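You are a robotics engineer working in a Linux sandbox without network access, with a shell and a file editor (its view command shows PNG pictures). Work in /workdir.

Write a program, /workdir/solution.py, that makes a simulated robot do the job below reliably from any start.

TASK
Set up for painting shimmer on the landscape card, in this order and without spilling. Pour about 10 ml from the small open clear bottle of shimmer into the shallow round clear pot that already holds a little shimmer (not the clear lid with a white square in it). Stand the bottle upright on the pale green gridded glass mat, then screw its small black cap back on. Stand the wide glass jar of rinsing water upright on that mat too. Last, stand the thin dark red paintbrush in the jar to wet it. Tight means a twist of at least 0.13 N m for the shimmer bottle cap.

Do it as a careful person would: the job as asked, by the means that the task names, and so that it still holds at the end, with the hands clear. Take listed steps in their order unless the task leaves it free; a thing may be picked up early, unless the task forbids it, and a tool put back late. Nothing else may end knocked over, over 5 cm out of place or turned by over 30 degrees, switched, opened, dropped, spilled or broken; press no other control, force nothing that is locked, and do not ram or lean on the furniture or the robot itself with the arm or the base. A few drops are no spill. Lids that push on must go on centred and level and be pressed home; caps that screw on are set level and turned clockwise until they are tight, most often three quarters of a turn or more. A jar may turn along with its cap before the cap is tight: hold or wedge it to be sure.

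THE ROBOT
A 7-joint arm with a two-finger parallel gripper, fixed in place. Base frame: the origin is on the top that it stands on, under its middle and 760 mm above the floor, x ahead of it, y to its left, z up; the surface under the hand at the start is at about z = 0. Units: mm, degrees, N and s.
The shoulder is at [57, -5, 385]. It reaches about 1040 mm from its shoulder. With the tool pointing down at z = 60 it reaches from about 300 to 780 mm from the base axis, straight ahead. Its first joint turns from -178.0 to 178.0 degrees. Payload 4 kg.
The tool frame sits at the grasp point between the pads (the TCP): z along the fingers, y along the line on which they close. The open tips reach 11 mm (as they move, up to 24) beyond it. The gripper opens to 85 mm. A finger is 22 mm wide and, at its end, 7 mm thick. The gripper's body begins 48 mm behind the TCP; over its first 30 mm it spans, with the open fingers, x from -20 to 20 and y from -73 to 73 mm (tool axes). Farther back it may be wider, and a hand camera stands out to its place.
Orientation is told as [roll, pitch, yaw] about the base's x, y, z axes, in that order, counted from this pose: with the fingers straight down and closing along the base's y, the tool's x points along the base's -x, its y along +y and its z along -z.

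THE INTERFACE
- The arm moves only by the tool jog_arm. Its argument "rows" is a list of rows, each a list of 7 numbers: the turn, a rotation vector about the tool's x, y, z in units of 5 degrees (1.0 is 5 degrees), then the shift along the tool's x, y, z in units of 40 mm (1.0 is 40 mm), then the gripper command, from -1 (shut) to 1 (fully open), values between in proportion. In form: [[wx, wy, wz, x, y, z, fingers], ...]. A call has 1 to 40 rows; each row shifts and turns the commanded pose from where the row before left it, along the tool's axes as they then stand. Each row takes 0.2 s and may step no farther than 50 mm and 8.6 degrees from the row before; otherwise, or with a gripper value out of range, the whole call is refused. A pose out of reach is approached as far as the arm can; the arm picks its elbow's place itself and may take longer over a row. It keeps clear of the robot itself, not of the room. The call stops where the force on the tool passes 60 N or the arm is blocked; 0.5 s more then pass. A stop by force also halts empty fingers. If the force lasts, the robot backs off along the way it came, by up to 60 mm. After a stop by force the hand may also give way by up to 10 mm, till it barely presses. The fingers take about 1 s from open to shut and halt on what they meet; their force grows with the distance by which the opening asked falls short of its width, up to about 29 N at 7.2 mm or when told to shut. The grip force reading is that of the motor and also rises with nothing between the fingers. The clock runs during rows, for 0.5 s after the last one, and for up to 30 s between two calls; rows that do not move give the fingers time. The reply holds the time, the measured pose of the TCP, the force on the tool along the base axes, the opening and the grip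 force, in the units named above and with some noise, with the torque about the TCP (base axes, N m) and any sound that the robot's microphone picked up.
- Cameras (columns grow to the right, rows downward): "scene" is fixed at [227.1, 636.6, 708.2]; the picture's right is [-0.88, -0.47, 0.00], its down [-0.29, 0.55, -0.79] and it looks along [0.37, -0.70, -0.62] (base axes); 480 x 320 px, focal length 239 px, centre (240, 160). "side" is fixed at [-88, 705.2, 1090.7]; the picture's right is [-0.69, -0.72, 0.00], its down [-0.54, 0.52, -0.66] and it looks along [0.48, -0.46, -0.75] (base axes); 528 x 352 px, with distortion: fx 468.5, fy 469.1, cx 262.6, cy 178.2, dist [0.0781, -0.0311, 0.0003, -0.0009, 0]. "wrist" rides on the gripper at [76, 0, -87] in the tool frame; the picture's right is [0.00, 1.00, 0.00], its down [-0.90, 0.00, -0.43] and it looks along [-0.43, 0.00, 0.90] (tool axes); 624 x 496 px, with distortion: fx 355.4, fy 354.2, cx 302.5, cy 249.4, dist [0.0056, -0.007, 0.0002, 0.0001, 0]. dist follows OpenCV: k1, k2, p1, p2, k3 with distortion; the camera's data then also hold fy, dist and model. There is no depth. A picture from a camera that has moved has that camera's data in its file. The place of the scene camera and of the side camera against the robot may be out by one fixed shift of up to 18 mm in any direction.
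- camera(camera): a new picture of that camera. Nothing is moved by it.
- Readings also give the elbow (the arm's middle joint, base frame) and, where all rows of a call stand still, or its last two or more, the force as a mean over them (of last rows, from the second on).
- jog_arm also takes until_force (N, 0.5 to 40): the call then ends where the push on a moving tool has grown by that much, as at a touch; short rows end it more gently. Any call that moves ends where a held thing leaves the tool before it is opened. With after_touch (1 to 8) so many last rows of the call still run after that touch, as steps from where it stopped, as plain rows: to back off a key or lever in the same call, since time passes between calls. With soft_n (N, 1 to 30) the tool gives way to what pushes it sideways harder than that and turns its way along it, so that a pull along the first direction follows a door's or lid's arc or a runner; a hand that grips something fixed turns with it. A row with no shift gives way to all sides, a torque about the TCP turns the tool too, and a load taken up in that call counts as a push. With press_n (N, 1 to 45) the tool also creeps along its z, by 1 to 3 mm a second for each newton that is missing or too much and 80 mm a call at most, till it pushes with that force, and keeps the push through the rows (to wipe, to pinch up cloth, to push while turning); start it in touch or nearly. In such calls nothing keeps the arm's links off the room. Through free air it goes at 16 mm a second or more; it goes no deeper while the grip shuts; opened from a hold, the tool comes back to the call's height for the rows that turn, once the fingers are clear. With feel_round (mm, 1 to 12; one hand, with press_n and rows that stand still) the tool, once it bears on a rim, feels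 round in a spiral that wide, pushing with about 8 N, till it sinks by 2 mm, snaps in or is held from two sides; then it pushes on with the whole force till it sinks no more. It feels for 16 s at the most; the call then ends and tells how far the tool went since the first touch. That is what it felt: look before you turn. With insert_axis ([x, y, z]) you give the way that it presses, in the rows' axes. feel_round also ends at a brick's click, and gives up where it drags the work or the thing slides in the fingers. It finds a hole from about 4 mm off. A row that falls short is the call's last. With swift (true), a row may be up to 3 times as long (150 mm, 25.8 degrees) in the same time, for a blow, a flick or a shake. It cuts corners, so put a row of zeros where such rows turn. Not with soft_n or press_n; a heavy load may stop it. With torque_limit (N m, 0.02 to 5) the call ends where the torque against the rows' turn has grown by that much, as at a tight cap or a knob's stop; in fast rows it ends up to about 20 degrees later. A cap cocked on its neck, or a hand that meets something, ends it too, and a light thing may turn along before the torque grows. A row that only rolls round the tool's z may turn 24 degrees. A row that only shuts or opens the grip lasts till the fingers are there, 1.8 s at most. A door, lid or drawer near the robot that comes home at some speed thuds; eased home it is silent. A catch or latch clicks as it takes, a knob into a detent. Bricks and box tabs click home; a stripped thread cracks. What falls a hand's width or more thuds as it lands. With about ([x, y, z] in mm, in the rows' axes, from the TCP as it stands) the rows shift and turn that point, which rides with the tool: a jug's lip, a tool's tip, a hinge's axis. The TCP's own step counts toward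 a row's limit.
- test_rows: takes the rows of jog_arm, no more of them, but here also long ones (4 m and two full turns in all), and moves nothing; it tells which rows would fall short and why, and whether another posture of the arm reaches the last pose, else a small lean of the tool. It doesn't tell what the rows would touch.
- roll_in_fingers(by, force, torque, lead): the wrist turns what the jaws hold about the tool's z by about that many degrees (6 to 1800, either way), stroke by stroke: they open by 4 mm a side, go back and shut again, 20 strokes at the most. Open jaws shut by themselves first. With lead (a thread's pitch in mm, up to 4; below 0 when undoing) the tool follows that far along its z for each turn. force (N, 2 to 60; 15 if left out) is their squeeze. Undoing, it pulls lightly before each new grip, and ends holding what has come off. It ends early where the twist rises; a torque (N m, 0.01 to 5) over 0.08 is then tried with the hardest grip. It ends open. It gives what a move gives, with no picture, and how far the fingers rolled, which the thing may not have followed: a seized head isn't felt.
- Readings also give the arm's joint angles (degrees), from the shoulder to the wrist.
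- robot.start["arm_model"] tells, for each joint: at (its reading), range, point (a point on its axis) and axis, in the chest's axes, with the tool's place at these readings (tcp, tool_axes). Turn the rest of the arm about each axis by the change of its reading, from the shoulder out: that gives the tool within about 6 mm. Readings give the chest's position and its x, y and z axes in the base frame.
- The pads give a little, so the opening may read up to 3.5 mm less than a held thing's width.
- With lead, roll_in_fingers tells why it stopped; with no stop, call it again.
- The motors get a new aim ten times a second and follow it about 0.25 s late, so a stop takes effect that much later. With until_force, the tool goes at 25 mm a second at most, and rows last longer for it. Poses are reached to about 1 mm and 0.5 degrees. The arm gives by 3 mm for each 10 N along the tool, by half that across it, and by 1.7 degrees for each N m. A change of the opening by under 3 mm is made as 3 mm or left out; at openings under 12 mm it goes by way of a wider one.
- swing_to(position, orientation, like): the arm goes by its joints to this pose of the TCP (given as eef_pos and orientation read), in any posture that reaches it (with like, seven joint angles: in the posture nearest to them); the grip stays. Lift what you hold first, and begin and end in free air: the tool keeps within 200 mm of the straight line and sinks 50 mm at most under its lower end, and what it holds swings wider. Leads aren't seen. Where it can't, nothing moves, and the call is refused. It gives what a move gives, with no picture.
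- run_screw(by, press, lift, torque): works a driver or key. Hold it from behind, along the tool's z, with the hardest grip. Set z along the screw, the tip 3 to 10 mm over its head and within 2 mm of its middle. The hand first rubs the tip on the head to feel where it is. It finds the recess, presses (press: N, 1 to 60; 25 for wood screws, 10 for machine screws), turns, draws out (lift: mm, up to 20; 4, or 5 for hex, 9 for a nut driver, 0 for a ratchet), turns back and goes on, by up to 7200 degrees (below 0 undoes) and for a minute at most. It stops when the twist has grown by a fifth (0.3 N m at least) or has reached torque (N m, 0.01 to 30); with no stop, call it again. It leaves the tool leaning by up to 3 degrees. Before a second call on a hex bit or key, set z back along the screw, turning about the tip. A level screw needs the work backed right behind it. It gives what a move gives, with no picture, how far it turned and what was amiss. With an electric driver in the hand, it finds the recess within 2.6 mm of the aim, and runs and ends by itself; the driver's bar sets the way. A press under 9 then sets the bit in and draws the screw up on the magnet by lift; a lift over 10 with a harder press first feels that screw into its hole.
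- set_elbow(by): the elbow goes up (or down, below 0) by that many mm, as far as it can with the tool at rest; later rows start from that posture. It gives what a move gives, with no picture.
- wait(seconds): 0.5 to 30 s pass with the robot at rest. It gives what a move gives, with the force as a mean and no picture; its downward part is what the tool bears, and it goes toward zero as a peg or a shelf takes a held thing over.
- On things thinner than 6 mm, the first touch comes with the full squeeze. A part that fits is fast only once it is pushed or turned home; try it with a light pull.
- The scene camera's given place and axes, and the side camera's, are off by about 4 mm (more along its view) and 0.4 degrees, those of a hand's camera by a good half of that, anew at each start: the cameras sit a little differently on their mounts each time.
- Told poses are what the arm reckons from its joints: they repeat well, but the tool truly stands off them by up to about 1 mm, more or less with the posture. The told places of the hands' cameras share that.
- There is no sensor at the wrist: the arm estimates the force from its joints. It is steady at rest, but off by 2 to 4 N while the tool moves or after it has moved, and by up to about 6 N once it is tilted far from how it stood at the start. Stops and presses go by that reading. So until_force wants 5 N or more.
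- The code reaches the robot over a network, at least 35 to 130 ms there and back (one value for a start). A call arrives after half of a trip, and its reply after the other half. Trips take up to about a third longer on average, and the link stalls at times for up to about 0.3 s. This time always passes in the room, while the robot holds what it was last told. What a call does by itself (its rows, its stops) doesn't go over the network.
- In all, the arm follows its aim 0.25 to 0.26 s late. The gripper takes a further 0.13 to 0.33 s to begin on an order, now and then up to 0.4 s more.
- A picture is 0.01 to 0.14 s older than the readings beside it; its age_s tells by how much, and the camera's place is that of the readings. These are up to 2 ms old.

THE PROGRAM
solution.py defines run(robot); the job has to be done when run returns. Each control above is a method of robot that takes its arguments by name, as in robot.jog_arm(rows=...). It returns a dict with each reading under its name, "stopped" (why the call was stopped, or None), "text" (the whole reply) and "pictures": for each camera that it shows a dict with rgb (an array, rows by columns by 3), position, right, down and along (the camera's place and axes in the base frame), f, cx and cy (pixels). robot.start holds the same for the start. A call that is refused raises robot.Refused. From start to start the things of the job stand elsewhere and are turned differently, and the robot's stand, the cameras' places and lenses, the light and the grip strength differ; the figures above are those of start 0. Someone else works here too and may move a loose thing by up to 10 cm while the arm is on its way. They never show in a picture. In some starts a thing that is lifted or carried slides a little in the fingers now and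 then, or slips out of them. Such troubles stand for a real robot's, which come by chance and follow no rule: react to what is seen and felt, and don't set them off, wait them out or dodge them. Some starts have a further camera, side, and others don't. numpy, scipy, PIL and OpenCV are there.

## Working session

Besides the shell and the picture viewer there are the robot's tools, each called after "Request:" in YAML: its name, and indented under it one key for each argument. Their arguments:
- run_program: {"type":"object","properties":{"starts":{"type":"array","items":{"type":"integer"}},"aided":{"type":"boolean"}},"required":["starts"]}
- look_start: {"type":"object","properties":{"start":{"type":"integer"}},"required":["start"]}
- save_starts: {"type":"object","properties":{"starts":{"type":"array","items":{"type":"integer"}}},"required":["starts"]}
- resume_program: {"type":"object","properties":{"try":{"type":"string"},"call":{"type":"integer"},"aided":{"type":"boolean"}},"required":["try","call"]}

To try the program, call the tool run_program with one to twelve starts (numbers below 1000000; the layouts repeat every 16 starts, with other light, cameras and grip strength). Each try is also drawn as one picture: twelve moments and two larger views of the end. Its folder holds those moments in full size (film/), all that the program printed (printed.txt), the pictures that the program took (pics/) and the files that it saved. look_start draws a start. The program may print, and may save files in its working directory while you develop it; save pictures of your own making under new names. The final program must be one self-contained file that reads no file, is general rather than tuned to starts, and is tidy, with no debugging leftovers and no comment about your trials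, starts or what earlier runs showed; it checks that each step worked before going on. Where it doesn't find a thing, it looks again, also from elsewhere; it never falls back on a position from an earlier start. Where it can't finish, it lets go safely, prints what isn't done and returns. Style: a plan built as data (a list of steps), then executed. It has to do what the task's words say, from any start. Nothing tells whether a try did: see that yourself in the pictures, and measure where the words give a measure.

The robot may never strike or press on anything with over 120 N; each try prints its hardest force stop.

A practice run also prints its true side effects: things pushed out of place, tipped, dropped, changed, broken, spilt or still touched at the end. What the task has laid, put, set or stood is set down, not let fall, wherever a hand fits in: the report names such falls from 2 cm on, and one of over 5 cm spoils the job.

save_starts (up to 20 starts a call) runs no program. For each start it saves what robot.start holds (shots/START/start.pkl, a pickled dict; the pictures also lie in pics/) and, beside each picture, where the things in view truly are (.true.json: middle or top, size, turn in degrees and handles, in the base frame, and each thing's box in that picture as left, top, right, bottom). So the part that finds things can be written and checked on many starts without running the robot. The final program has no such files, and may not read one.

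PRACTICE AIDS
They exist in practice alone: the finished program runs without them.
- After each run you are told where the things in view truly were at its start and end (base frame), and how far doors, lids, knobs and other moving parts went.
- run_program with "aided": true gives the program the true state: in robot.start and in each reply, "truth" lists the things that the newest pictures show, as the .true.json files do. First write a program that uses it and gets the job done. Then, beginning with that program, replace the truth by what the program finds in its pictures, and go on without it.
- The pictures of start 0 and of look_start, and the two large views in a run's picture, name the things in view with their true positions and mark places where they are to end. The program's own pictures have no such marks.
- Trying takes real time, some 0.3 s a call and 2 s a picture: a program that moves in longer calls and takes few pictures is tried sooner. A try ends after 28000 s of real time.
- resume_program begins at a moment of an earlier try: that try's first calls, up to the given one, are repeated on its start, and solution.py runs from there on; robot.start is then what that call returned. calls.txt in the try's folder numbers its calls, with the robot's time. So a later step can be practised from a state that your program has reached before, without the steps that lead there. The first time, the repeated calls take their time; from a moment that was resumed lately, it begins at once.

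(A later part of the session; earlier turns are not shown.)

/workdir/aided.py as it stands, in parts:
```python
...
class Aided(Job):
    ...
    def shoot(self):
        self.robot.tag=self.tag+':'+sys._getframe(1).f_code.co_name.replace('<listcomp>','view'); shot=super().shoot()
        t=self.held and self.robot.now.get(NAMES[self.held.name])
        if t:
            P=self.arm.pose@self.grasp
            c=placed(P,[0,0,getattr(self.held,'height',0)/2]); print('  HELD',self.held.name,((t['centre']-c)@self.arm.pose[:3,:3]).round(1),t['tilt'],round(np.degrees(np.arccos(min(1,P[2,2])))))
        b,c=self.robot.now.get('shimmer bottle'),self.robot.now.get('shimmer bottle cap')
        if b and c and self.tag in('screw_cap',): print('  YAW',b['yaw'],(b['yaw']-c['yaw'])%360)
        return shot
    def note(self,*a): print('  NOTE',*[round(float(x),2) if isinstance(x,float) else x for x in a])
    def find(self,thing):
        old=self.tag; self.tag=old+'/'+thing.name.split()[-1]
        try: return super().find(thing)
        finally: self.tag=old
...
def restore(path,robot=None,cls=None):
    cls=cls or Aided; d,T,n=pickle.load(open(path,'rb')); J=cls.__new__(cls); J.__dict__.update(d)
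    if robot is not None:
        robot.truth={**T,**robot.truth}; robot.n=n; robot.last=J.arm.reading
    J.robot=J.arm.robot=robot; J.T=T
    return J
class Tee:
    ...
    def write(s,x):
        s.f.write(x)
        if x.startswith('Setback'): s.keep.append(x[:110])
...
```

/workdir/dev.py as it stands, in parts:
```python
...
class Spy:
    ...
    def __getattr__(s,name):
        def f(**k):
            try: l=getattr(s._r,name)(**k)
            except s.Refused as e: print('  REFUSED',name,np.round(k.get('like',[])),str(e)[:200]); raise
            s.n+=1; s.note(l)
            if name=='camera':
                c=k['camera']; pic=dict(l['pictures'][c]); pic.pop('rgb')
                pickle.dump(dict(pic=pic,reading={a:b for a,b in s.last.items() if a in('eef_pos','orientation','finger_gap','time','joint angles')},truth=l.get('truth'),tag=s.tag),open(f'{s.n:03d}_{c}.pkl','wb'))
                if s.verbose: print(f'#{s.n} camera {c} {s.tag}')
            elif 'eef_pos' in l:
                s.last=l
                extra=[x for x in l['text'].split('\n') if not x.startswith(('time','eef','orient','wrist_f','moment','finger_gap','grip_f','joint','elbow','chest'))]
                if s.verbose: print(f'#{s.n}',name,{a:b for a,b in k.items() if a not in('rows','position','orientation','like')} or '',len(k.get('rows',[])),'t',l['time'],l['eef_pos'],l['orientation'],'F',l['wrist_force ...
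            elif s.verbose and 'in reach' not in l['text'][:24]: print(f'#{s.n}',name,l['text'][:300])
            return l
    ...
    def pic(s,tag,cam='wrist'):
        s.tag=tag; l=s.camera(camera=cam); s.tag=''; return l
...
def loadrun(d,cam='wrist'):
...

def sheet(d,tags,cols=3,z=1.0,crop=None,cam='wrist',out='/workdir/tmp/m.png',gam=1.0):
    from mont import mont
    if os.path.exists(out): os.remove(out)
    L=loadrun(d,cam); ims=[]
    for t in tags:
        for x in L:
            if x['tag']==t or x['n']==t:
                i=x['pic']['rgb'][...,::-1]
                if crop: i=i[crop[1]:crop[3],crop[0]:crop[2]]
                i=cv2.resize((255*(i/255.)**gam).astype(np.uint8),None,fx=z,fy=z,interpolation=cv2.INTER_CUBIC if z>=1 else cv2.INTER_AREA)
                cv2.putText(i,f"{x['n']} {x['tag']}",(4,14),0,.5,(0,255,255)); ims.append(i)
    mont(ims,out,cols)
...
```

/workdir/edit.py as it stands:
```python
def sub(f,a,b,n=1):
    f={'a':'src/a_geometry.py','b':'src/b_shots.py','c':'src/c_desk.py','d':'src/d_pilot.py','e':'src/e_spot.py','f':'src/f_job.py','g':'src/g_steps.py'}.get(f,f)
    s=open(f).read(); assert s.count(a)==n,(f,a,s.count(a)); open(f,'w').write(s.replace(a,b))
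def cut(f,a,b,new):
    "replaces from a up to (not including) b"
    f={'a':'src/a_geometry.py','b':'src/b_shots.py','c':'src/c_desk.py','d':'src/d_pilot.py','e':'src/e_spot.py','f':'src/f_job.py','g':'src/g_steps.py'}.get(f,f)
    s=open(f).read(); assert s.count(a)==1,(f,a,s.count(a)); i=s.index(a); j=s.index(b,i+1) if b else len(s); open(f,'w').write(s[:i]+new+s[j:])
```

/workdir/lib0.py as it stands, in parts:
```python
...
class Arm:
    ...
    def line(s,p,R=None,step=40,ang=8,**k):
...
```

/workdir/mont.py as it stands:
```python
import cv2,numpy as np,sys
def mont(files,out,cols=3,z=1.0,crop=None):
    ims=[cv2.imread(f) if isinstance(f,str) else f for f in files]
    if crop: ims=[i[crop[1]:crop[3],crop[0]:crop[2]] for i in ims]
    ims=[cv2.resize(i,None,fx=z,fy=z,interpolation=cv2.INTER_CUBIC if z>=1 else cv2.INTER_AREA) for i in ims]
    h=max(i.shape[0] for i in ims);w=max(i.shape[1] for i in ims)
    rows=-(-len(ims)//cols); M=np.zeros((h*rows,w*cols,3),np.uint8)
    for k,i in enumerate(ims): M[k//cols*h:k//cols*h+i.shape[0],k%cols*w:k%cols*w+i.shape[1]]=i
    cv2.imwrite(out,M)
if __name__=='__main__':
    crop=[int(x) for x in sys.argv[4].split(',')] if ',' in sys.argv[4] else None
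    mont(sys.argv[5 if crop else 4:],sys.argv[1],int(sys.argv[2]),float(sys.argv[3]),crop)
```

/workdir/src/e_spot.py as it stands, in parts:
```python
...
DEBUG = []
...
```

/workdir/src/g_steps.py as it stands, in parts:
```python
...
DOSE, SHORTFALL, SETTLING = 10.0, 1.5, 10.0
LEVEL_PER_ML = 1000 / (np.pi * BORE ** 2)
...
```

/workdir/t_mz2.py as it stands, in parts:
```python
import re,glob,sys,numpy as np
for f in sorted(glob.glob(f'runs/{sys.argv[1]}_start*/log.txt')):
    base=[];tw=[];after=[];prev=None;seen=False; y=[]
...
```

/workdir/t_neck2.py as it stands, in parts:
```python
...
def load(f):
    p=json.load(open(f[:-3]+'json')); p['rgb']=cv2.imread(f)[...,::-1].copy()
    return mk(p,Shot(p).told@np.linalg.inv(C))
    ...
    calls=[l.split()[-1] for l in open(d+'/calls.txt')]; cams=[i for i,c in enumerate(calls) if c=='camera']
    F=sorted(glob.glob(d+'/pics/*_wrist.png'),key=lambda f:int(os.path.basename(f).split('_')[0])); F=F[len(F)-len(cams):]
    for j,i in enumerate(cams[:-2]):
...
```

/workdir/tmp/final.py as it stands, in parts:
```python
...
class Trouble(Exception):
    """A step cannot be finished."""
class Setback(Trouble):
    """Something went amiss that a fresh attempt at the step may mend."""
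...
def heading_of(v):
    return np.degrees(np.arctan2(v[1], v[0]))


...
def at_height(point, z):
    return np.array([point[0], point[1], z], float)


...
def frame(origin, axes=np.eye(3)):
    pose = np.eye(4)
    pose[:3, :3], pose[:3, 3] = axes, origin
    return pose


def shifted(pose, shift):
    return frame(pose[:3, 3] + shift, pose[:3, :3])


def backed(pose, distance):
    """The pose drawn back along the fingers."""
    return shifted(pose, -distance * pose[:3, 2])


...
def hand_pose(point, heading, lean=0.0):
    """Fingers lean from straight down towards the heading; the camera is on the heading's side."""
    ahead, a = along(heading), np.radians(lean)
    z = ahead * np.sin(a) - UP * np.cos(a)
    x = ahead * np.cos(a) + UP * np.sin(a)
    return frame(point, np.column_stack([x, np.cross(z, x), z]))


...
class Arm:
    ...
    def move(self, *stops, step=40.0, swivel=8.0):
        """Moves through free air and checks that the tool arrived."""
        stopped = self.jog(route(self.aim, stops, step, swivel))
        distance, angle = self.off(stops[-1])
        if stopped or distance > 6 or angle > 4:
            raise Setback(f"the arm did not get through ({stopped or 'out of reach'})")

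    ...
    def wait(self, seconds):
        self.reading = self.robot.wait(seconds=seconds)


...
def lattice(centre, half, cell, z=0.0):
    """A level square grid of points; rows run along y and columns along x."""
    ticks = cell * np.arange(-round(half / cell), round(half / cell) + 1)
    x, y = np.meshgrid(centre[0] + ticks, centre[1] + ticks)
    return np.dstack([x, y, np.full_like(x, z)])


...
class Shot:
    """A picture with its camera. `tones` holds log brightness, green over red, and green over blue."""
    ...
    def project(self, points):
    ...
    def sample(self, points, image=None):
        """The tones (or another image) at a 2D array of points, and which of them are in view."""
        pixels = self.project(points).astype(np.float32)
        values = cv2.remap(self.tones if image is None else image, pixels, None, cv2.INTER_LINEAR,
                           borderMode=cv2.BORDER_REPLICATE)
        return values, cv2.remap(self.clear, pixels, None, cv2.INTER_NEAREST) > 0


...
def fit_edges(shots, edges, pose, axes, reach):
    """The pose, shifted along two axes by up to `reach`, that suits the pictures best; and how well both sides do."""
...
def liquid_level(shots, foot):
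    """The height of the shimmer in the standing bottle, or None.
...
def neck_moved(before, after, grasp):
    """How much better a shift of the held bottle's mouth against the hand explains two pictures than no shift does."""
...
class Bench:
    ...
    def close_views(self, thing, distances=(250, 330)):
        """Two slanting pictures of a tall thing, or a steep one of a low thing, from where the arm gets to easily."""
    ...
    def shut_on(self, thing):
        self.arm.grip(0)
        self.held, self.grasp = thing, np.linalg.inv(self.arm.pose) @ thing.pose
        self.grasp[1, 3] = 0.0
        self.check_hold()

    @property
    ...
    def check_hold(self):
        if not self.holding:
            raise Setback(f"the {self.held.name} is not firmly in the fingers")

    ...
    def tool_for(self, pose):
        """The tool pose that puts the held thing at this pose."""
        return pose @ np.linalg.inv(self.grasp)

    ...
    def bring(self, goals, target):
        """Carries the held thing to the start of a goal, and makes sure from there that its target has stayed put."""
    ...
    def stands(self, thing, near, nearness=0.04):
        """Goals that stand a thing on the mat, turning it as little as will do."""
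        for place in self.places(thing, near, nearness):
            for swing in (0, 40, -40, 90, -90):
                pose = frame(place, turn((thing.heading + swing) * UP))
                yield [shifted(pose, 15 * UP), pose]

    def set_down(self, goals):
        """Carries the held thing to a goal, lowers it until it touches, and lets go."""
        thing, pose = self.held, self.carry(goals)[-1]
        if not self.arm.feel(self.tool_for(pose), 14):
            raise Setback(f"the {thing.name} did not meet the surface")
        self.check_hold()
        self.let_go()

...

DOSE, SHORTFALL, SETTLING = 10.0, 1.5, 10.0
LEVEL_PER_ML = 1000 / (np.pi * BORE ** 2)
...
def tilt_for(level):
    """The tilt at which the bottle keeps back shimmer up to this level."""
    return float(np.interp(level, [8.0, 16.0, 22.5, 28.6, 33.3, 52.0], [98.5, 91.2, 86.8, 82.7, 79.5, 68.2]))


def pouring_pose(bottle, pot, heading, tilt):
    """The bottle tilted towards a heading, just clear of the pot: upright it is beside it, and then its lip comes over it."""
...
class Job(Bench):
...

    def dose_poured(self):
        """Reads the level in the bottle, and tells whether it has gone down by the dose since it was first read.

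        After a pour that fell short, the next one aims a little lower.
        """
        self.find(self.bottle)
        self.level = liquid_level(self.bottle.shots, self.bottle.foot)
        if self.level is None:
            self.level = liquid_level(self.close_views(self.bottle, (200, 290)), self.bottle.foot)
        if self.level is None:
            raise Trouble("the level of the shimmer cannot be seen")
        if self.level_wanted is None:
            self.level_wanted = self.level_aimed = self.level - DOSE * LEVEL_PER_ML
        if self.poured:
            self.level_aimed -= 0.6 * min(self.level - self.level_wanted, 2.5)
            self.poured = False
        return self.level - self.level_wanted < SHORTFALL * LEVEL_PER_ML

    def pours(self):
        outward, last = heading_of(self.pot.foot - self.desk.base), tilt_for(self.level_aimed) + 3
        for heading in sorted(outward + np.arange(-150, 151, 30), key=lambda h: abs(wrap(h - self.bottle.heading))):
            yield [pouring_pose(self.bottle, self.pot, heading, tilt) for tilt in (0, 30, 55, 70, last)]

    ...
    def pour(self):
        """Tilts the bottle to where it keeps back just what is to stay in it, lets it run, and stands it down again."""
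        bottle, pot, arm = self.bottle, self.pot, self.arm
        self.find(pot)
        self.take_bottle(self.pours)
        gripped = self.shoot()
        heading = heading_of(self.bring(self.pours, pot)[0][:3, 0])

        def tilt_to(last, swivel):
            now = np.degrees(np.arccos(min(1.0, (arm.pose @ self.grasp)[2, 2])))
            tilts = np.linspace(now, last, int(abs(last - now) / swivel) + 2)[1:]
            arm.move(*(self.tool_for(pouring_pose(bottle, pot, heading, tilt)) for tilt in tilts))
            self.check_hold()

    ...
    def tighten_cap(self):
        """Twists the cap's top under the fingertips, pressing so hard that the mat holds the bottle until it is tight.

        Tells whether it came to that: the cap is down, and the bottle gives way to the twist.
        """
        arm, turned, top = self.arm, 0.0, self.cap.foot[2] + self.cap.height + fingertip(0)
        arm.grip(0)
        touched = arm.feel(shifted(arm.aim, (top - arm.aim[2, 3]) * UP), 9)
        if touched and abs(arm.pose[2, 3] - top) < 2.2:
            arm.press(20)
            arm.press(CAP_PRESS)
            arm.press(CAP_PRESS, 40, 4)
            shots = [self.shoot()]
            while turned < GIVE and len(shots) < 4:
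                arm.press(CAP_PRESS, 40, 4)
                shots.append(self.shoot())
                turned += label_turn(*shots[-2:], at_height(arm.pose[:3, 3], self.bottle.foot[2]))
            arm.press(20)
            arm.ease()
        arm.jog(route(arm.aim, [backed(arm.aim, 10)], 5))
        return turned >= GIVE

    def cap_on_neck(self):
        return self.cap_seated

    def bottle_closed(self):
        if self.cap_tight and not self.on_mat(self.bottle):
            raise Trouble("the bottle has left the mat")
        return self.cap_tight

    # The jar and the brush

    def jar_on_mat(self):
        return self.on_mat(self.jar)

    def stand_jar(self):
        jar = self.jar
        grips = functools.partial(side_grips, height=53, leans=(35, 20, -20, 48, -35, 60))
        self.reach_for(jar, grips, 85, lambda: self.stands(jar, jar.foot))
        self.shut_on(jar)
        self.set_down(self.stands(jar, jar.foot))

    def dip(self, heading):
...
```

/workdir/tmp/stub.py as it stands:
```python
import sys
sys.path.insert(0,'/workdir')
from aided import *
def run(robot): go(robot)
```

```bash
cd /workdir && cat > t_final_dose.py <<'EOF'
"level in the open bottle through a try, from its pictures; args: run prefix"
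from dev import *
import json
from mont import mont
def pics(d):
    for f in sorted(glob.glob(d+'/pics/*_wrist.png'),key=lambda f:int(os.path.basename(f).split('_')[0])):
        p=json.load(open(f[:-3]+'json')); yield int(os.path.basename(f).split('_')[0]),p,f
def read(d):
    out=[]
    for n,p,f in pics(d):
        a=np.radians(LENS_TILT/2); v=np.cos(a)*np.array(p['along'])-np.sin(a)*np.array(p['down']); eye=np.array(p['position'])
        if abs(np.degrees(np.arccos(-v[2]))-38)>1.5: continue
        best=None
        for dist in (200,250,290,330):
            t=eye+dist*v
            if 14<t[2]<28:
                p['rgb']=cv2.imread(f)[...,::-1].copy(); s=Shot(p); foot=at_height(t,0 if not out else 5 if t[2]>21 else 0)
                pose,m=fit_edges([s],BOTTLE.edges,frame(foot),np.eye(3)[:2],6)
                _,capped=fit_edges([s],CAP.edges,shifted(pose,63*UP),np.eye(3)[:2],1.5)
                dark=np.median(s.sample(pose[:3,3]+lattice((0,0),7,1,77))[0][...,0])-np.median(s.sample(pose[:3,3]+lattice((0,0),7,1,25))[0][...,0])
                if m>0.6:
                    L=liquid_level([s],pose[:3,3])
                    if L: out.append((n,L,s,pose[:3,3]))
    return out
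def crop(s,foot,txt):
    c=s.project((foot+34*UP)[None])[0]; v=s.project((foot+60*UP)[None])[0]-c
    k=np.linalg.norm(s.eye-foot)/250*2.2
    M=cv2.getRotationMatrix2D(tuple(map(float,c)),np.degrees(np.arctan2(v[0],-v[1])),k); M[:,2]+=np.array([80,120])-c
    i=cv2.warpAffine(s.rgb[...,::-1],M,(160,240),flags=cv2.INTER_CUBIC); i=(255*(i/255.)**.75).astype(np.uint8)
    cv2.putText(i,txt,(2,12),0,.42,(0,255,255)); return i
if __name__=='__main__':
    ims=[]
    for d in sorted(glob.glob(f'runs/{sys.argv[1]}_start*')):
        R=read(d); st=d.split('start')[1]
        open_=[x for x in R if x[0]<R[-1][0]-35] or R
        print(st,' '.join(f'{n}:{L:.1f}' for n,L,*_ in R),'| ml',round(float(np.mean([x[1] for x in R[:2]])-np.mean([x[1] for x in open_[-2:]]))/LEVEL_PER_ML,1))
        ims+=[crop(*R[0][2:],f'{st} {R[0][1]:.1f}'),crop(*open_[-1][2:],f'after {open_[-1][1]:.1f}')]
    mont(ims,'/workdir/tmp/m.png',8)
EOF
python t_final_dose.py 035; python t_final_dose.py 043
```

```text
11010 45:42.7 49:43.3 94:28.3 97:28.9 166:29.6 172:29.6 | ml 13.4
13011 41:36.8 45:37.0 90:26.6 96:33.3 166:26.6 169:26.6 | ml 6.4
15012 41:33.6 47:33.6 | ml 0.0
17013 47:38.4 51:38.1 101:27.8 107:28.4 175:28.4 | ml 9.4
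19014 46:36.3 50:36.2 94:23.6 97:23.5 170:23.4 175:23.2 | ml 11.8
2012 42:33.4 46:33.5 92:20.6 99:21.0 172:21.1 175:21.3 | ml 11.7
21015 41:41.6 48:41.7 93:32.1 96:32.2 169:31.5 172:31.7 | ml 8.8
3021 45:33.4 49:33.1 93:22.1 100:22.0 165:21.9 171:22.2 | ml 10.4
4030 41:35.8 45:35.2 96:24.8 102:24.2 169:24.7 | ml 10.2
5039 47:35.2 51:34.5 97:22.3 103:22.3 172:21.9 175:22.3 | ml 11.7
7008 44:39.0 48:39.2 95:25.1 101:24.7 168:24.9 174:24.8 | ml 13.2
9009 41:42.7 45:43.1 91:33.1 94:33.1 170:32.6 174:32.9 | ml 9.1
200000 41:44.7 45:45.2 94:36.0 100:35.6 175:32.5 180:35.1 | ml 8.5
200017 41:37.0 45:37.2 92:27.4 95:27.3 164:27.7 168:27.7 | ml 9.0
200034 44:45.0 48:46.8 94:35.4 100:35.5 174:30.2 179:30.1 | ml 9.8
200051 44:44.5 48:45.0 91:33.4 95:34.3 164:32.2 167:31.2 | ml 10.2
200068 44:35.9 51:35.6 96:26.0 102:25.9 172:25.8 175:25.8 | ml 9.1
200085 43:44.6 47:43.3 96:34.9 102:34.6 175:34.0 179:33.1 | ml 8.6
200102 44:37.3 48:37.2 92:28.6 95:28.7 109:28.8 113:28.7 150:20.2 153:20.7 228:20.5 233:20.8 | ml 15.7
200119 41:36.4 48:36.1 93:23.3 97:23.0 171:23.1 174:23.2 | ml 12.2
200136 41:41.4 45:41.1 94:30.7 100:30.8 175:30.6 181:30.7 | ml 9.8
200153 44:40.9 48:40.6 99:31.1 105:30.8 174:30.8 180:31.3 | ml 9.1
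200170 44:40.1 48:39.4 85:40.2 88:40.3 124:38.6 130:38.8 168:30.6 174:30.3 244:30.8 247:30.3 | ml 8.6
200187 41:39.2 45:39.3 89:29.6 92:29.2 170:31.3 173:30.6 | ml 9.1
```

```bash
cd /workdir && python - <<'EOF'
import cv2,numpy as np,json,glob
from mont import mont
ims=[]
for f in sorted(glob.glob('runs/044_start200102/pics/*wrist.png')):
    i=cv2.imread(f)
    i=cv2.resize(i[130:420,215:395],None,fx=1.4,fy=1.4,interpolation=cv2.INTER_CUBIC); i=(255*(i/255.)**.75).astype(np.uint8)
    for y in range(0,i.shape[0],50): cv2.line(i,(0,y),(25,y),(0,255,255))
    cv2.putText(i,f[5:8]+' '+f[-13:-10],(34,14),0,.5,(0,255,255)); ims.append(i)
mont(ims,'tmp/m.png',5)
EOF
cat notes.sh | head -40; grep -h "sound\|heard\|microph" runs/03*/log.txt | sed 's/.*q \[[^]]*\]//' | sed 's/mean force: \[[^]]*\]//' | sort | uniq -c | sort -rn | head
```

```text
for d in "$@"; do echo "== $d"; grep -E "NOTE|HELD|MOVED|leant|hear|sound" $d/log.txt | cut -c1-150| tr '\n' ';' | sed 's/  / /g; s/shimmer //g; s/HELD//g; s/NOTE//g; s/  / /g'; echo; tail -1 $d/log.txt; done
```

View /workdir/tmp/m.png

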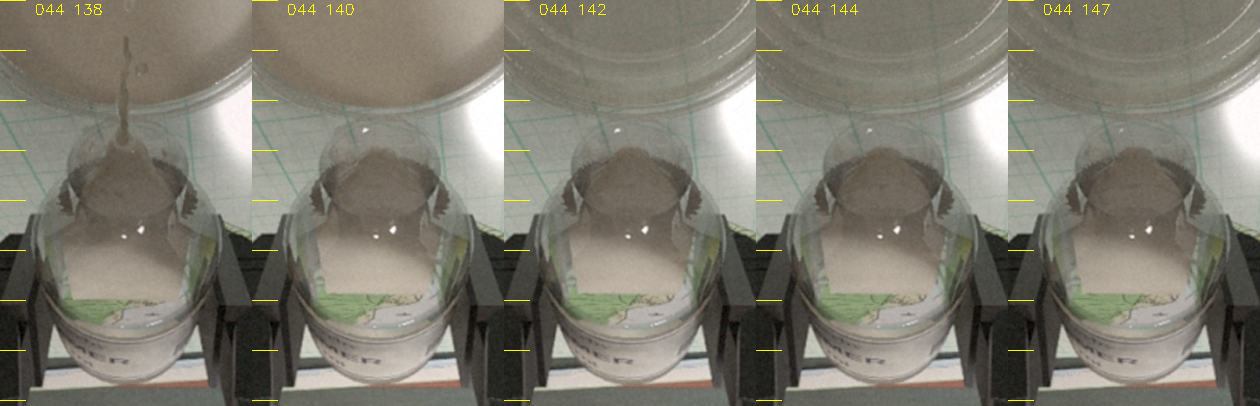

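```bash
cd /workdir && cat > solution.py <<'EOF'
import sys
sys.path.insert(0,'/workdir')
from aided import *
def run(robot):
    r=Spy(robot,False)
    J=restore('/workdir/runs/041_start11010/state_survey.pkl',r); arm=J.arm
    arm.reading=robot.start; arm.aim=arm.pose; arm.chain.blocks=[]; arm.opening=0
    J.held=J.bottle; J.grasp=np.linalg.inv(backed(hand_pose(25*UP,0,55),5)); heading=heading_of(arm.pose[:3,0])
    go=lambda ts: arm.move(*(J.tool_for(pouring_pose(J.bottle,J.pot,heading,t)) for t in ts))
    go(np.arange(53,68,3.)); out=[]
    for t in np.arange(68,88.1,0.5):
        go([t]); r.pic('x'); out.append((round(np.degrees(np.arccos((arm.pose@J.grasp)[2,2])),1),r.now['shimmer bottle']['tilt']))
    print(' '.join(f'{a}:{b}' for a,b in out))
EOF
```

```text
(no output)
```

Request:
resume_program:
  try: "runs/041_start11010"
  call: 60
  aided: true

```text
start 11010: the program ran to its end; ended at 157 s after 83 calls; force stops 0; side effects: shimmer bottle tipped; shimmer bottle is still touched; picture: runs/049_start11010/film.png
truly, at the start (base frame, mm): shimmer bottle middle [594.0, 583.0, 37.0], turned 79.0 degrees; clear shimmer pot middle [299.0, 437.0, 15.0], turned 49.0 degrees; glass craft mat middle [383.0, 290.0, 3.0], turned 0.0 degrees; rinsing jar middle [307.0, 658.0, 37.0], turned 72.0 degrees; fine red paintbrush middle [318.0, 165.0, 7.0], turned 170.0 degrees; sealed leaf stamp pack middle [160.0, 708.0, 390.0], turned 0.0 degrees; peach pastel lid middle [117.0, 442.0, 12.0], turned 103.0 degrees; peach pastel pan middle [117.0, 442.0, 7.0], turned 103.0 degrees; blue paintbrush middle [130.0, 523.0, 9.0], turned 0.0 degrees; ochre pastel lid middle [123.0, 351.0, 12.0], turned 86.0 degrees; black ink pad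 lid middle [-50.0, 535.0, 14.0], turned 3.0 degrees; yellow paintbrush middle [130.0, 560.0, 8.0], turned 0.0 degrees; white brush tray middle [130.0, 545.0, 7.0], turned 0.0 degrees; ochre pastel pan middle [123.0, 351.0, 7.0], turned 86.0 degrees; black ink pad middle [-50.0, 535.0, 8.0], turned 3.0 degrees; blank card middle [-75.0, 390.0, 0.0], turned 88.0 degrees
truly, at the end (base frame, mm): shimmer bottle middle [300.0, 395.0, 55.0], turned 177.0 degrees; clear shimmer pot middle [299.0, 437.0, 15.0], turned 49.0 degrees; glass craft mat middle [383.0, 290.0, 3.0], turned 0.0 degrees; rinsing jar middle [307.0, 658.0, 37.0], turned 72.0 degrees; fine red paintbrush middle [318.0, 165.0, 7.0], turned 170.0 degrees; landscape card middle [438.0, 298.0, 7.0], turned -46.0 degrees; white mixing cup middle [415.0, 525.0, 20.0], turned 0.0 degrees; ochre pastel lid middle [123.0, 351.0, 12.0], turned 86.0 degrees; ochre pastel pan middle [123.0, 351.0, 7.0], turned 86.0 degrees; peach pastel lid middle [117.0, 442.0, 12.0], turned 103.0 degrees; peach pastel pan middle [117.0, 442.0, 7.0], turned 103.0 degrees; blue paintbrush middle [130.0, 523.0, 9.0], turned 0.0 degrees; white brush tray middle [130.0, 545.0, 7.0], turned 0.0 degrees; yellow paintbrush middle [130.0, 560.0, 8.0], turned 0.0 degrees; with love foam sticker middle [420.0, 645.0, 1.0], turned 3.0 degrees; empty cellophane sleeve middle [51.0, 242.0, 1.0], its own corners [[26.0, 169.0, 0.0], [108.0, 189.0, 1.0], [76.0, 315.0, 2.0], [-6.0, 295.0, 2.0]], 100% lying open
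68.3:68 68.2:68 69.1:69 69.5:70 70.1:70 70.5:70 70.9:71 71.4:71 72.0:72 72.5:72 73.0:73 73.5:73 74.0:74 74.5:75 75.0:75 75.6:76 76.1:76 76.6:77 77.1:77 77.6:78 77.5:78 78.4:78 78.9:79 79.4:79 79.9:80 80.4:80 80.9:81 81.5:81 82.0:82 82.5:82 83.0:83 83.5:83 84.0:84 84.5:84 85.0:85 85.5:85 86.0:86 86.5:87 87.1:87 87.6:88 88.1:88
```

```bash
cd /workdir && python - <<'EOF'
from dev import *
from mont import mont
L=loadrun('runs/049_start11010'); ims=[]
for k,x in enumerate(L[2:38]):
    i=x['pic']['rgb'][130:410,250:360,::-1]
    i=cv2.resize(i,None,fx=1.2,fy=1.2,interpolation=cv2.INTER_CUBIC); i=(255*(i/255.)**.75).astype(np.uint8)
    cv2.putText(i,str(69+k/2),(4,14),0,.5,(0,255,255)); ims.append(i)
mont(ims,'tmp/m.png',12)
EOF
```

```text
(no output)
```

View /workdir/tmp/m.png

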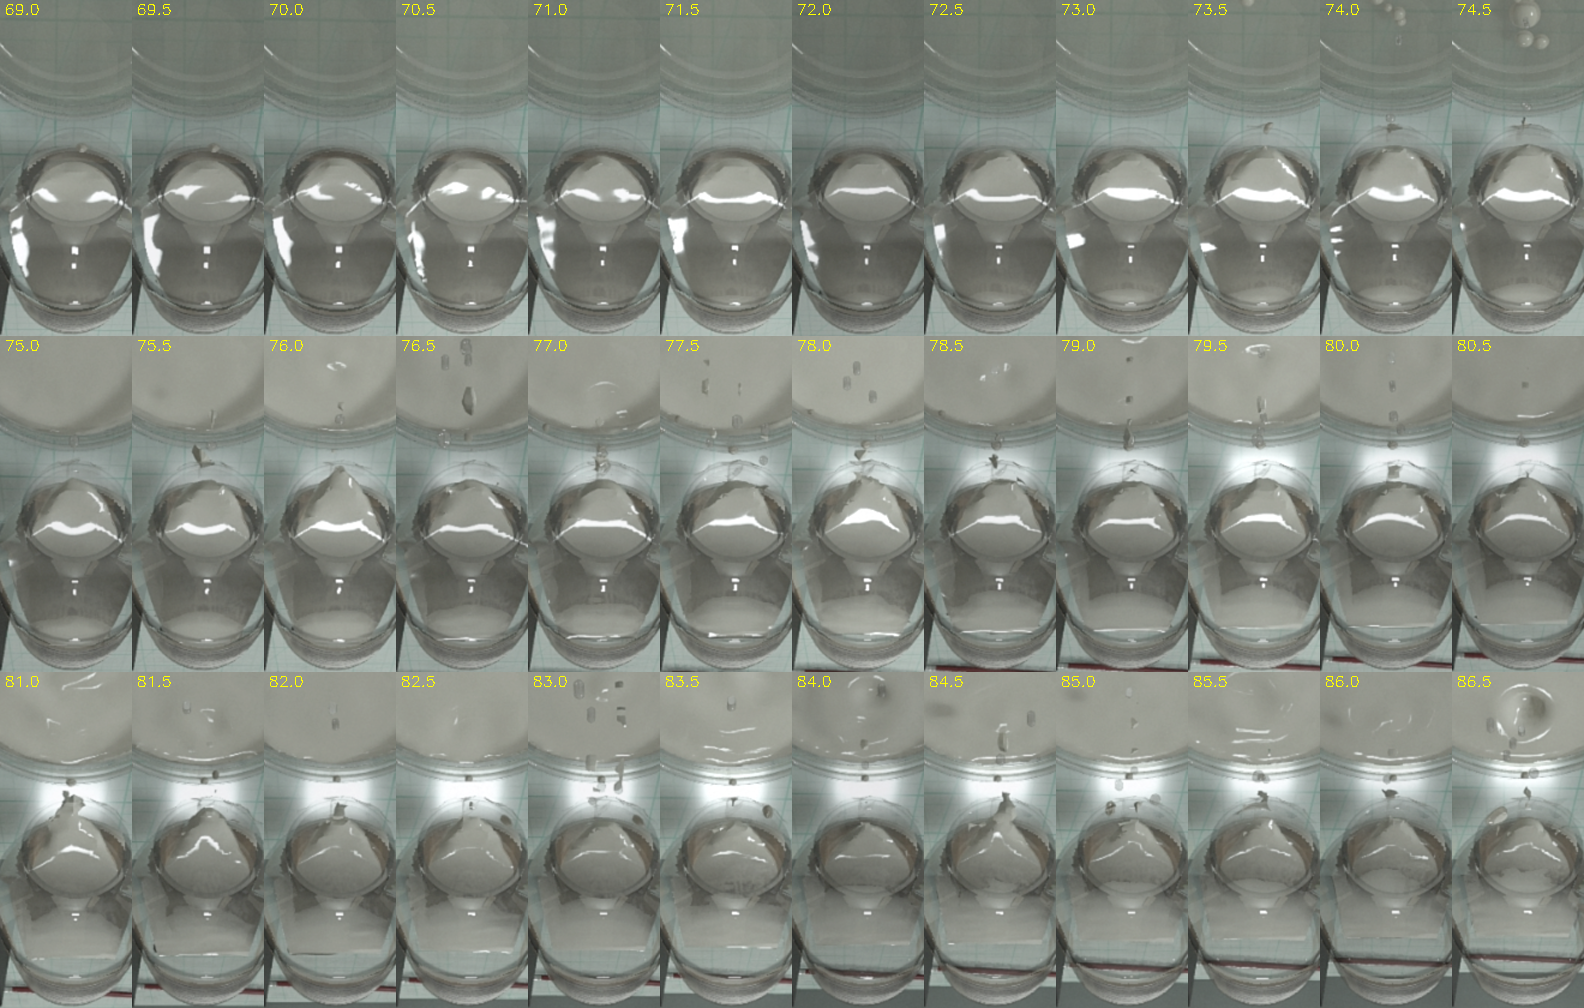

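```bash
cd /workdir && cat > solution.py <<'EOF'
import sys
sys.path.insert(0,'/workdir')
from aided import *
def run(robot):
    r=Spy(robot,False); k=int(open('/workdir/tmp/k').read()); open('/workdir/tmp/k','w').write(str(k+1))
    rate,pre=[(0.6,67.6),(0.6,66.5),(0.15,68.6),(0.15,69.5),(0.6,69.1),(0.15,67)][k]
    out=sys.stdout; sys.stdout=open('log.txt','w')
    J=restore('/workdir/runs/041_start11010/state_survey.pkl',r); arm=J.arm
    arm.reading=robot.start; arm.aim=arm.pose; arm.chain.blocks=[]; arm.opening=0
    J.held=J.bottle; J.grasp=np.linalg.inv(backed(hand_pose(25*UP,0,55),5)); heading=heading_of(arm.pose[:3,0]); J.opening=65
    now=lambda: np.degrees(np.arccos(min(1,(arm.pose@J.grasp)[2,2])))
    def to(last,sw): arm.move(*(J.tool_for(pouring_pose(J.bottle,J.pot,heading,t)) for t in np.linspace(now(),last,int(abs(last-now())/sw)+2)[1:]))
    to(pre,3.5); to(82,rate); r.pic('a'); arm.wait(3); r.pic('b'); t=now(); to(0,3.5)
    J.bottle.heading=heading; J.set_down(J.stands(J.bottle,J.pot.foot)); J.bottle.shots=None; J.find(J.bottle)
    sys.stdout=out; print('RESULT',rate,pre,round(t,2),round(liquid_level(J.bottle.shots,J.bottle.foot),2))
EOF
echo 0 > tmp/k
```

```text
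(no output)
```

Request:
resume_program:
  try: "runs/041_start11010"
  call: 60

```text
start 11010: the program ran to its end; ended at 167 s after 23 calls; force stops 0; side effects: none; picture: runs/050_start11010/film.png
truly, at the start (base frame, mm): shimmer bottle middle [594.0, 583.0, 37.0], turned 79.0 degrees; clear shimmer pot middle [299.0, 437.0, 15.0], turned 49.0 degrees; glass craft mat middle [383.0, 290.0, 3.0], turned 0.0 degrees; rinsing jar middle [307.0, 658.0, 37.0], turned 72.0 degrees; fine red paintbrush middle [318.0, 165.0, 7.0], turned 170.0 degrees; sealed leaf stamp pack middle [160.0, 708.0, 390.0], turned 0.0 degrees; peach pastel lid middle [117.0, 442.0, 12.0], turned 103.0 degrees; peach pastel pan middle [117.0, 442.0, 7.0], turned 103.0 degrees; blue paintbrush middle [130.0, 523.0, 9.0], turned 0.0 degrees; ochre pastel lid middle [123.0, 351.0, 12.0], turned 86.0 degrees; black ink pad lid middle [-50.0, 535.0, 14.0], turned 3.0 degrees; yellow paintbrush middle [130.0, 560.0, 8.0], turned 0.0 degrees; white brush tray middle [130.0, 545.0, 7.0], turned 0.0 degrees; ochre pastel pan middle [123.0, 351.0, 7.0], turned 86.0 degrees; black ink pad middle [-50.0, 535.0, 8.0], turned 3.0 degrees; blank card middle [-75.0, 390.0, 0.0], turned 88.0 degrees
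truly, at the end (base frame, mm): shimmer bottle middle [273.0, 353.0, 42.0], turned 113.0 degrees; clear shimmer pot middle [299.0, 437.0, 15.0], turned 49.0 degrees; glass craft mat middle [383.0, 290.0, 3.0], turned 0.0 degrees; rinsing jar middle [307.0, 658.0, 37.0], turned 72.0 degrees; fine red paintbrush middle [318.0, 165.0, 7.0], turned 170.0 degrees; ochre pastel lid middle [123.0, 351.0, 12.0], turned 86.0 degrees; ochre pastel pan middle [123.0, 351.0, 7.0], turned 86.0 degrees; landscape card middle [438.0, 298.0, 7.0], turned -46.0 degrees; peach pastel lid middle [117.0, 442.0, 12.0], turned 103.0 degrees; peach pastel pan middle [117.0, 442.0, 7.0], turned 103.0 degrees; empty cellophane sleeve middle [51.0, 242.0, 1.0], its own corners [[26.0, 169.0, 0.0], [108.0, 189.0, 1.0], [76.0, 315.0, 2.0], [-6.0, 295.0, 2.0]], 100% lying open; white mixing cup middle [415.0, 525.0, 20.0], turned 0.0 degrees; blue paintbrush middle [130.0, 523.0, 9.0], turned 0.0 degrees; white brush tray middle [130.0, 545.0, 7.0], turned 0.0 degrees; yellow paintbrush middle [130.0, 560.0, 8.0], turned 0.0 degrees; cloud stencil pack middle [624.0, 272.0, 4.0], turned 9.0 degrees
RESULT 0.6 67.6 82.0 29.54
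```

Request:
resume_program:
  try: "runs/041_start11010"
  call: 60

```text
start 11010: the program ran to its end; ended at 168 s after 23 calls; force stops 0; side effects: none; picture: runs/051_start11010/film.png
truly, at the start (base frame, mm): shimmer bottle middle [594.0, 583.0, 37.0], turned 79.0 degrees; clear shimmer pot middle [299.0, 437.0, 15.0], turned 49.0 degrees; glass craft mat middle [383.0, 290.0, 3.0], turned 0.0 degrees; rinsing jar middle [307.0, 658.0, 37.0], turned 72.0 degrees; fine red paintbrush middle [318.0, 165.0, 7.0], turned 170.0 degrees; sealed leaf stamp pack middle [160.0, 708.0, 390.0], turned 0.0 degrees; peach pastel lid middle [117.0, 442.0, 12.0], turned 103.0 degrees; peach pastel pan middle [117.0, 442.0, 7.0], turned 103.0 degrees; blue paintbrush middle [130.0, 523.0, 9.0], turned 0.0 degrees; ochre pastel lid middle [123.0, 351.0, 12.0], turned 86.0 degrees; black ink pad lid middle [-50.0, 535.0, 14.0], turned 3.0 degrees; yellow paintbrush middle [130.0, 560.0, 8.0], turned 0.0 degrees; white brush tray middle [130.0, 545.0, 7.0], turned 0.0 degrees; ochre pastel pan middle [123.0, 351.0, 7.0], turned 86.0 degrees; black ink pad middle [-50.0, 535.0, 8.0], turned 3.0 degrees; blank card middle [-75.0, 390.0, 0.0], turned 88.0 degrees
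truly, at the end (base frame, mm): shimmer bottle middle [273.0, 353.0, 42.0], turned 113.0 degrees; clear shimmer pot middle [299.0, 437.0, 15.0], turned 49.0 degrees; glass craft mat middle [383.0, 290.0, 3.0], turned 0.0 degrees; rinsing jar middle [307.0, 658.0, 37.0], turned 72.0 degrees; fine red paintbrush middle [318.0, 165.0, 7.0], turned 170.0 degrees; ochre pastel lid middle [123.0, 351.0, 12.0], turned 86.0 degrees; ochre pastel pan middle [123.0, 351.0, 7.0], turned 86.0 degrees; landscape card middle [438.0, 298.0, 7.0], turned -46.0 degrees; peach pastel lid middle [117.0, 442.0, 12.0], turned 103.0 degrees; peach pastel pan middle [117.0, 442.0, 7.0], turned 103.0 degrees; empty cellophane sleeve middle [51.0, 242.0, 1.0], its own corners [[26.0, 169.0, 0.0], [108.0, 189.0, 1.0], [76.0, 315.0, 2.0], [-6.0, 295.0, 2.0]], 100% lying open; white mixing cup middle [415.0, 525.0, 20.0], turned 0.0 degrees; blue paintbrush middle [130.0, 523.0, 9.0], turned 0.0 degrees; white brush tray middle [130.0, 545.0, 7.0], turned 0.0 degrees; yellow paintbrush middle [130.0, 560.0, 8.0], turned 0.0 degrees; cloud stencil pack middle [624.0, 272.0, 4.0], turned 9.0 degrees
RESULT 0.6 66.5 82.1 29.35
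```

Request:
resume_program:
  try: "runs/041_start11010"
  call: 60

```text
start 11010: the program ran to its end; ended at 182 s after 25 calls; force stops 0; side effects: none; picture: runs/052_start11010/film.png
truly, at the start (base frame, mm): shimmer bottle middle [594.0, 583.0, 37.0], turned 79.0 degrees; clear shimmer pot middle [299.0, 437.0, 15.0], turned 49.0 degrees; glass craft mat middle [383.0, 290.0, 3.0], turned 0.0 degrees; rinsing jar middle [307.0, 658.0, 37.0], turned 72.0 degrees; fine red paintbrush middle [318.0, 165.0, 7.0], turned 170.0 degrees; sealed leaf stamp pack middle [160.0, 708.0, 390.0], turned 0.0 degrees; peach pastel lid middle [117.0, 442.0, 12.0], turned 103.0 degrees; peach pastel pan middle [117.0, 442.0, 7.0], turned 103.0 degrees; blue paintbrush middle [130.0, 523.0, 9.0], turned 0.0 degrees; ochre pastel lid middle [123.0, 351.0, 12.0], turned 86.0 degrees; black ink pad lid middle [-50.0, 535.0, 14.0], turned 3.0 degrees; yellow paintbrush middle [130.0, 560.0, 8.0], turned 0.0 degrees; white brush tray middle [130.0, 545.0, 7.0], turned 0.0 degrees; ochre pastel pan middle [123.0, 351.0, 7.0], turned 86.0 degrees; black ink pad middle [-50.0, 535.0, 8.0], turned 3.0 degrees; blank card middle [-75.0, 390.0, 0.0], turned 88.0 degrees
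truly, at the end (base frame, mm): shimmer bottle middle [273.0, 353.0, 42.0], turned 113.0 degrees; clear shimmer pot middle [299.0, 437.0, 15.0], turned 49.0 degrees; glass craft mat middle [383.0, 290.0, 3.0], turned 0.0 degrees; rinsing jar middle [307.0, 658.0, 37.0], turned 72.0 degrees; fine red paintbrush middle [318.0, 165.0, 7.0], turned 170.0 degrees; ochre pastel lid middle [123.0, 351.0, 12.0], turned 86.0 degrees; ochre pastel pan middle [123.0, 351.0, 7.0], turned 86.0 degrees; landscape card middle [438.0, 298.0, 7.0], turned -46.0 degrees; peach pastel lid middle [117.0, 442.0, 12.0], turned 103.0 degrees; peach pastel pan middle [117.0, 442.0, 7.0], turned 103.0 degrees; empty cellophane sleeve middle [51.0, 242.0, 1.0], its own corners [[26.0, 169.0, 0.0], [108.0, 189.0, 1.0], [76.0, 315.0, 2.0], [-6.0, 295.0, 2.0]], 100% lying open; white mixing cup middle [415.0, 525.0, 20.0], turned 0.0 degrees; blue paintbrush middle [130.0, 523.0, 9.0], turned 0.0 degrees; white brush tray middle [130.0, 545.0, 7.0], turned 0.0 degrees; yellow paintbrush middle [130.0, 560.0, 8.0], turned 0.0 degrees; cloud stencil pack middle [624.0, 272.0, 4.0], turned 9.0 degrees
RESULT 0.15 68.6 82.0 30.37
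```

Request:
resume_program:
  try: "runs/041_start11010"
  call: 60

```text
start 11010: the program ran to its end; ended at 182 s after 25 calls; force stops 0; side effects: none; picture: runs/053_start11010/film.png
truly, at the start (base frame, mm): shimmer bottle middle [594.0, 583.0, 37.0], turned 79.0 degrees; clear shimmer pot middle [299.0, 437.0, 15.0], turned 49.0 degrees; glass craft mat middle [383.0, 290.0, 3.0], turned 0.0 degrees; rinsing jar middle [307.0, 658.0, 37.0], turned 72.0 degrees; fine red paintbrush middle [318.0, 165.0, 7.0], turned 170.0 degrees; sealed leaf stamp pack middle [160.0, 708.0, 390.0], turned 0.0 degrees; peach pastel lid middle [117.0, 442.0, 12.0], turned 103.0 degrees; peach pastel pan middle [117.0, 442.0, 7.0], turned 103.0 degrees; blue paintbrush middle [130.0, 523.0, 9.0], turned 0.0 degrees; ochre pastel lid middle [123.0, 351.0, 12.0], turned 86.0 degrees; black ink pad lid middle [-50.0, 535.0, 14.0], turned 3.0 degrees; yellow paintbrush middle [130.0, 560.0, 8.0], turned 0.0 degrees; white brush tray middle [130.0, 545.0, 7.0], turned 0.0 degrees; ochre pastel pan middle [123.0, 351.0, 7.0], turned 86.0 degrees; black ink pad middle [-50.0, 535.0, 8.0], turned 3.0 degrees; blank card middle [-75.0, 390.0, 0.0], turned 88.0 degrees
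truly, at the end (base frame, mm): shimmer bottle middle [273.0, 353.0, 42.0], turned 113.0 degrees; clear shimmer pot middle [299.0, 437.0, 15.0], turned 49.0 degrees; glass craft mat middle [383.0, 290.0, 3.0], turned 0.0 degrees; rinsing jar middle [307.0, 658.0, 37.0], turned 72.0 degrees; fine red paintbrush middle [318.0, 165.0, 7.0], turned 170.0 degrees; ochre pastel lid middle [123.0, 351.0, 12.0], turned 86.0 degrees; ochre pastel pan middle [123.0, 351.0, 7.0], turned 86.0 degrees; landscape card middle [438.0, 298.0, 7.0], turned -46.0 degrees; peach pastel lid middle [117.0, 442.0, 12.0], turned 103.0 degrees; peach pastel pan middle [117.0, 442.0, 7.0], turned 103.0 degrees; empty cellophane sleeve middle [51.0, 242.0, 1.0], its own corners [[26.0, 169.0, 0.0], [108.0, 189.0, 1.0], [76.0, 315.0, 2.0], [-6.0, 295.0, 2.0]], 100% lying open; white mixing cup middle [415.0, 525.0, 20.0], turned 0.0 degrees; blue paintbrush middle [130.0, 523.0, 9.0], turned 0.0 degrees; white brush tray middle [130.0, 545.0, 7.0], turned 0.0 degrees; yellow paintbrush middle [130.0, 560.0, 8.0], turned 0.0 degrees; cloud stencil pack middle [624.0, 272.0, 4.0], turned 9.0 degrees
RESULT 0.15 69.5 81.9 29.42
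```

```bash
cd /workdir && python - <<'EOF'
from edit import *
sub('g','DOSE, SHORTFALL, SETTLING = 10.0, 1.5, 10.0','DOSE, HELD_BACK, SHORTFALL, SETTLING = 10.0, 1.5, 1.2, 3.0')
cut('g','    def dose_poured(self):','    def pours(self):','''    def dose_poured(self):
        """Reads the level in the bottle, and tells whether it has gone down by the dose since it was first read.

        Nothing can be poured back, so the first pour aims short; each next one aims lower by most of what is missing.
        """
        self.find(self.bottle)
        self.level = liquid_level(self.bottle.shots, self.bottle.foot)
        if self.level is None:
            self.level = liquid_level(self.close_views(self.bottle, (200, 290)), self.bottle.foot)
        if self.level is None:
            raise Trouble("the level of the shimmer cannot be seen")
        if self.level_wanted is None:
            self.level_wanted = self.level - DOSE * LEVEL_PER_ML
            self.level_aimed = self.level_wanted + HELD_BACK * LEVEL_PER_ML
        if self.poured:
            self.level_aimed -= 0.85 * min(self.level - self.level_wanted, 3.5)
            self.poured = False
        self.note("level", self.level, "poured", DOSE - (self.level - self.level_wanted) / LEVEL_PER_ML)
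        return self.level - self.level_wanted < SHORTFALL * LEVEL_PER_ML

''')
cut('g','        gripped = self.shoot()','        self.check_hold()\n        bottle.heading','''        shots = [self.shoot()]
        heading = heading_of(self.bring(self.pours, pot)[0][:3, 0])

        def tilt_to(last, swivel):
            now = np.degrees(np.arccos(min(1.0, (arm.pose @ self.grasp)[2, 2])))
            tilts = np.linspace(now, last, int(abs(last - now) / swivel) + 2)[1:]
            arm.move(*(self.tool_for(pouring_pose(bottle, pot, heading, tilt)) for tilt in tilts))
            self.check_hold()

        def check_grip():
            shots.append(self.shoot())
            if neck_moved(*shots[-2:], self.grasp) > 0.04 + 0.02 * self.regrips:
                self.regrips += 1
                raise Setback("the bottle has slid in the fingers")
            self.note("neck", DEBUG[-1])

        check_grip()
        brim, last = tilt_for(self.level) - 4, tilt_for(self.level_aimed)
        try:
            for tilts, swivel in ((np.linspace(0, brim, 7), 3.5), (np.linspace(brim, last, 4), 0.6)):
                for tilt in tilts[1:]:
                    tilt_to(tilt, swivel)
                    check_grip()
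            self.note("tilt", tilt_for(self.level_aimed), np.degrees(np.arccos((arm.pose @ self.grasp)[2, 2])))
            arm.wait(SETTLING)
            self.poured = True
        finally:
            if self.holding:
                tilt_to(0.0, 3.5)
''')
sub('aided.py',"round(np.degrees(np.arccos(min(1,P[2,2])))))","round(np.degrees(np.arccos(min(1,P[2,2]))),1))")
EOF
sed 's/go(robot)$/go(robot,only=2)/' tmp/stub.py > solution.py; cat solution.py; python -c "import aided"
```

```text
import sys
sys.path.insert(0,'/workdir')
from aided import *
def run(robot): go(robot,only=2)
```

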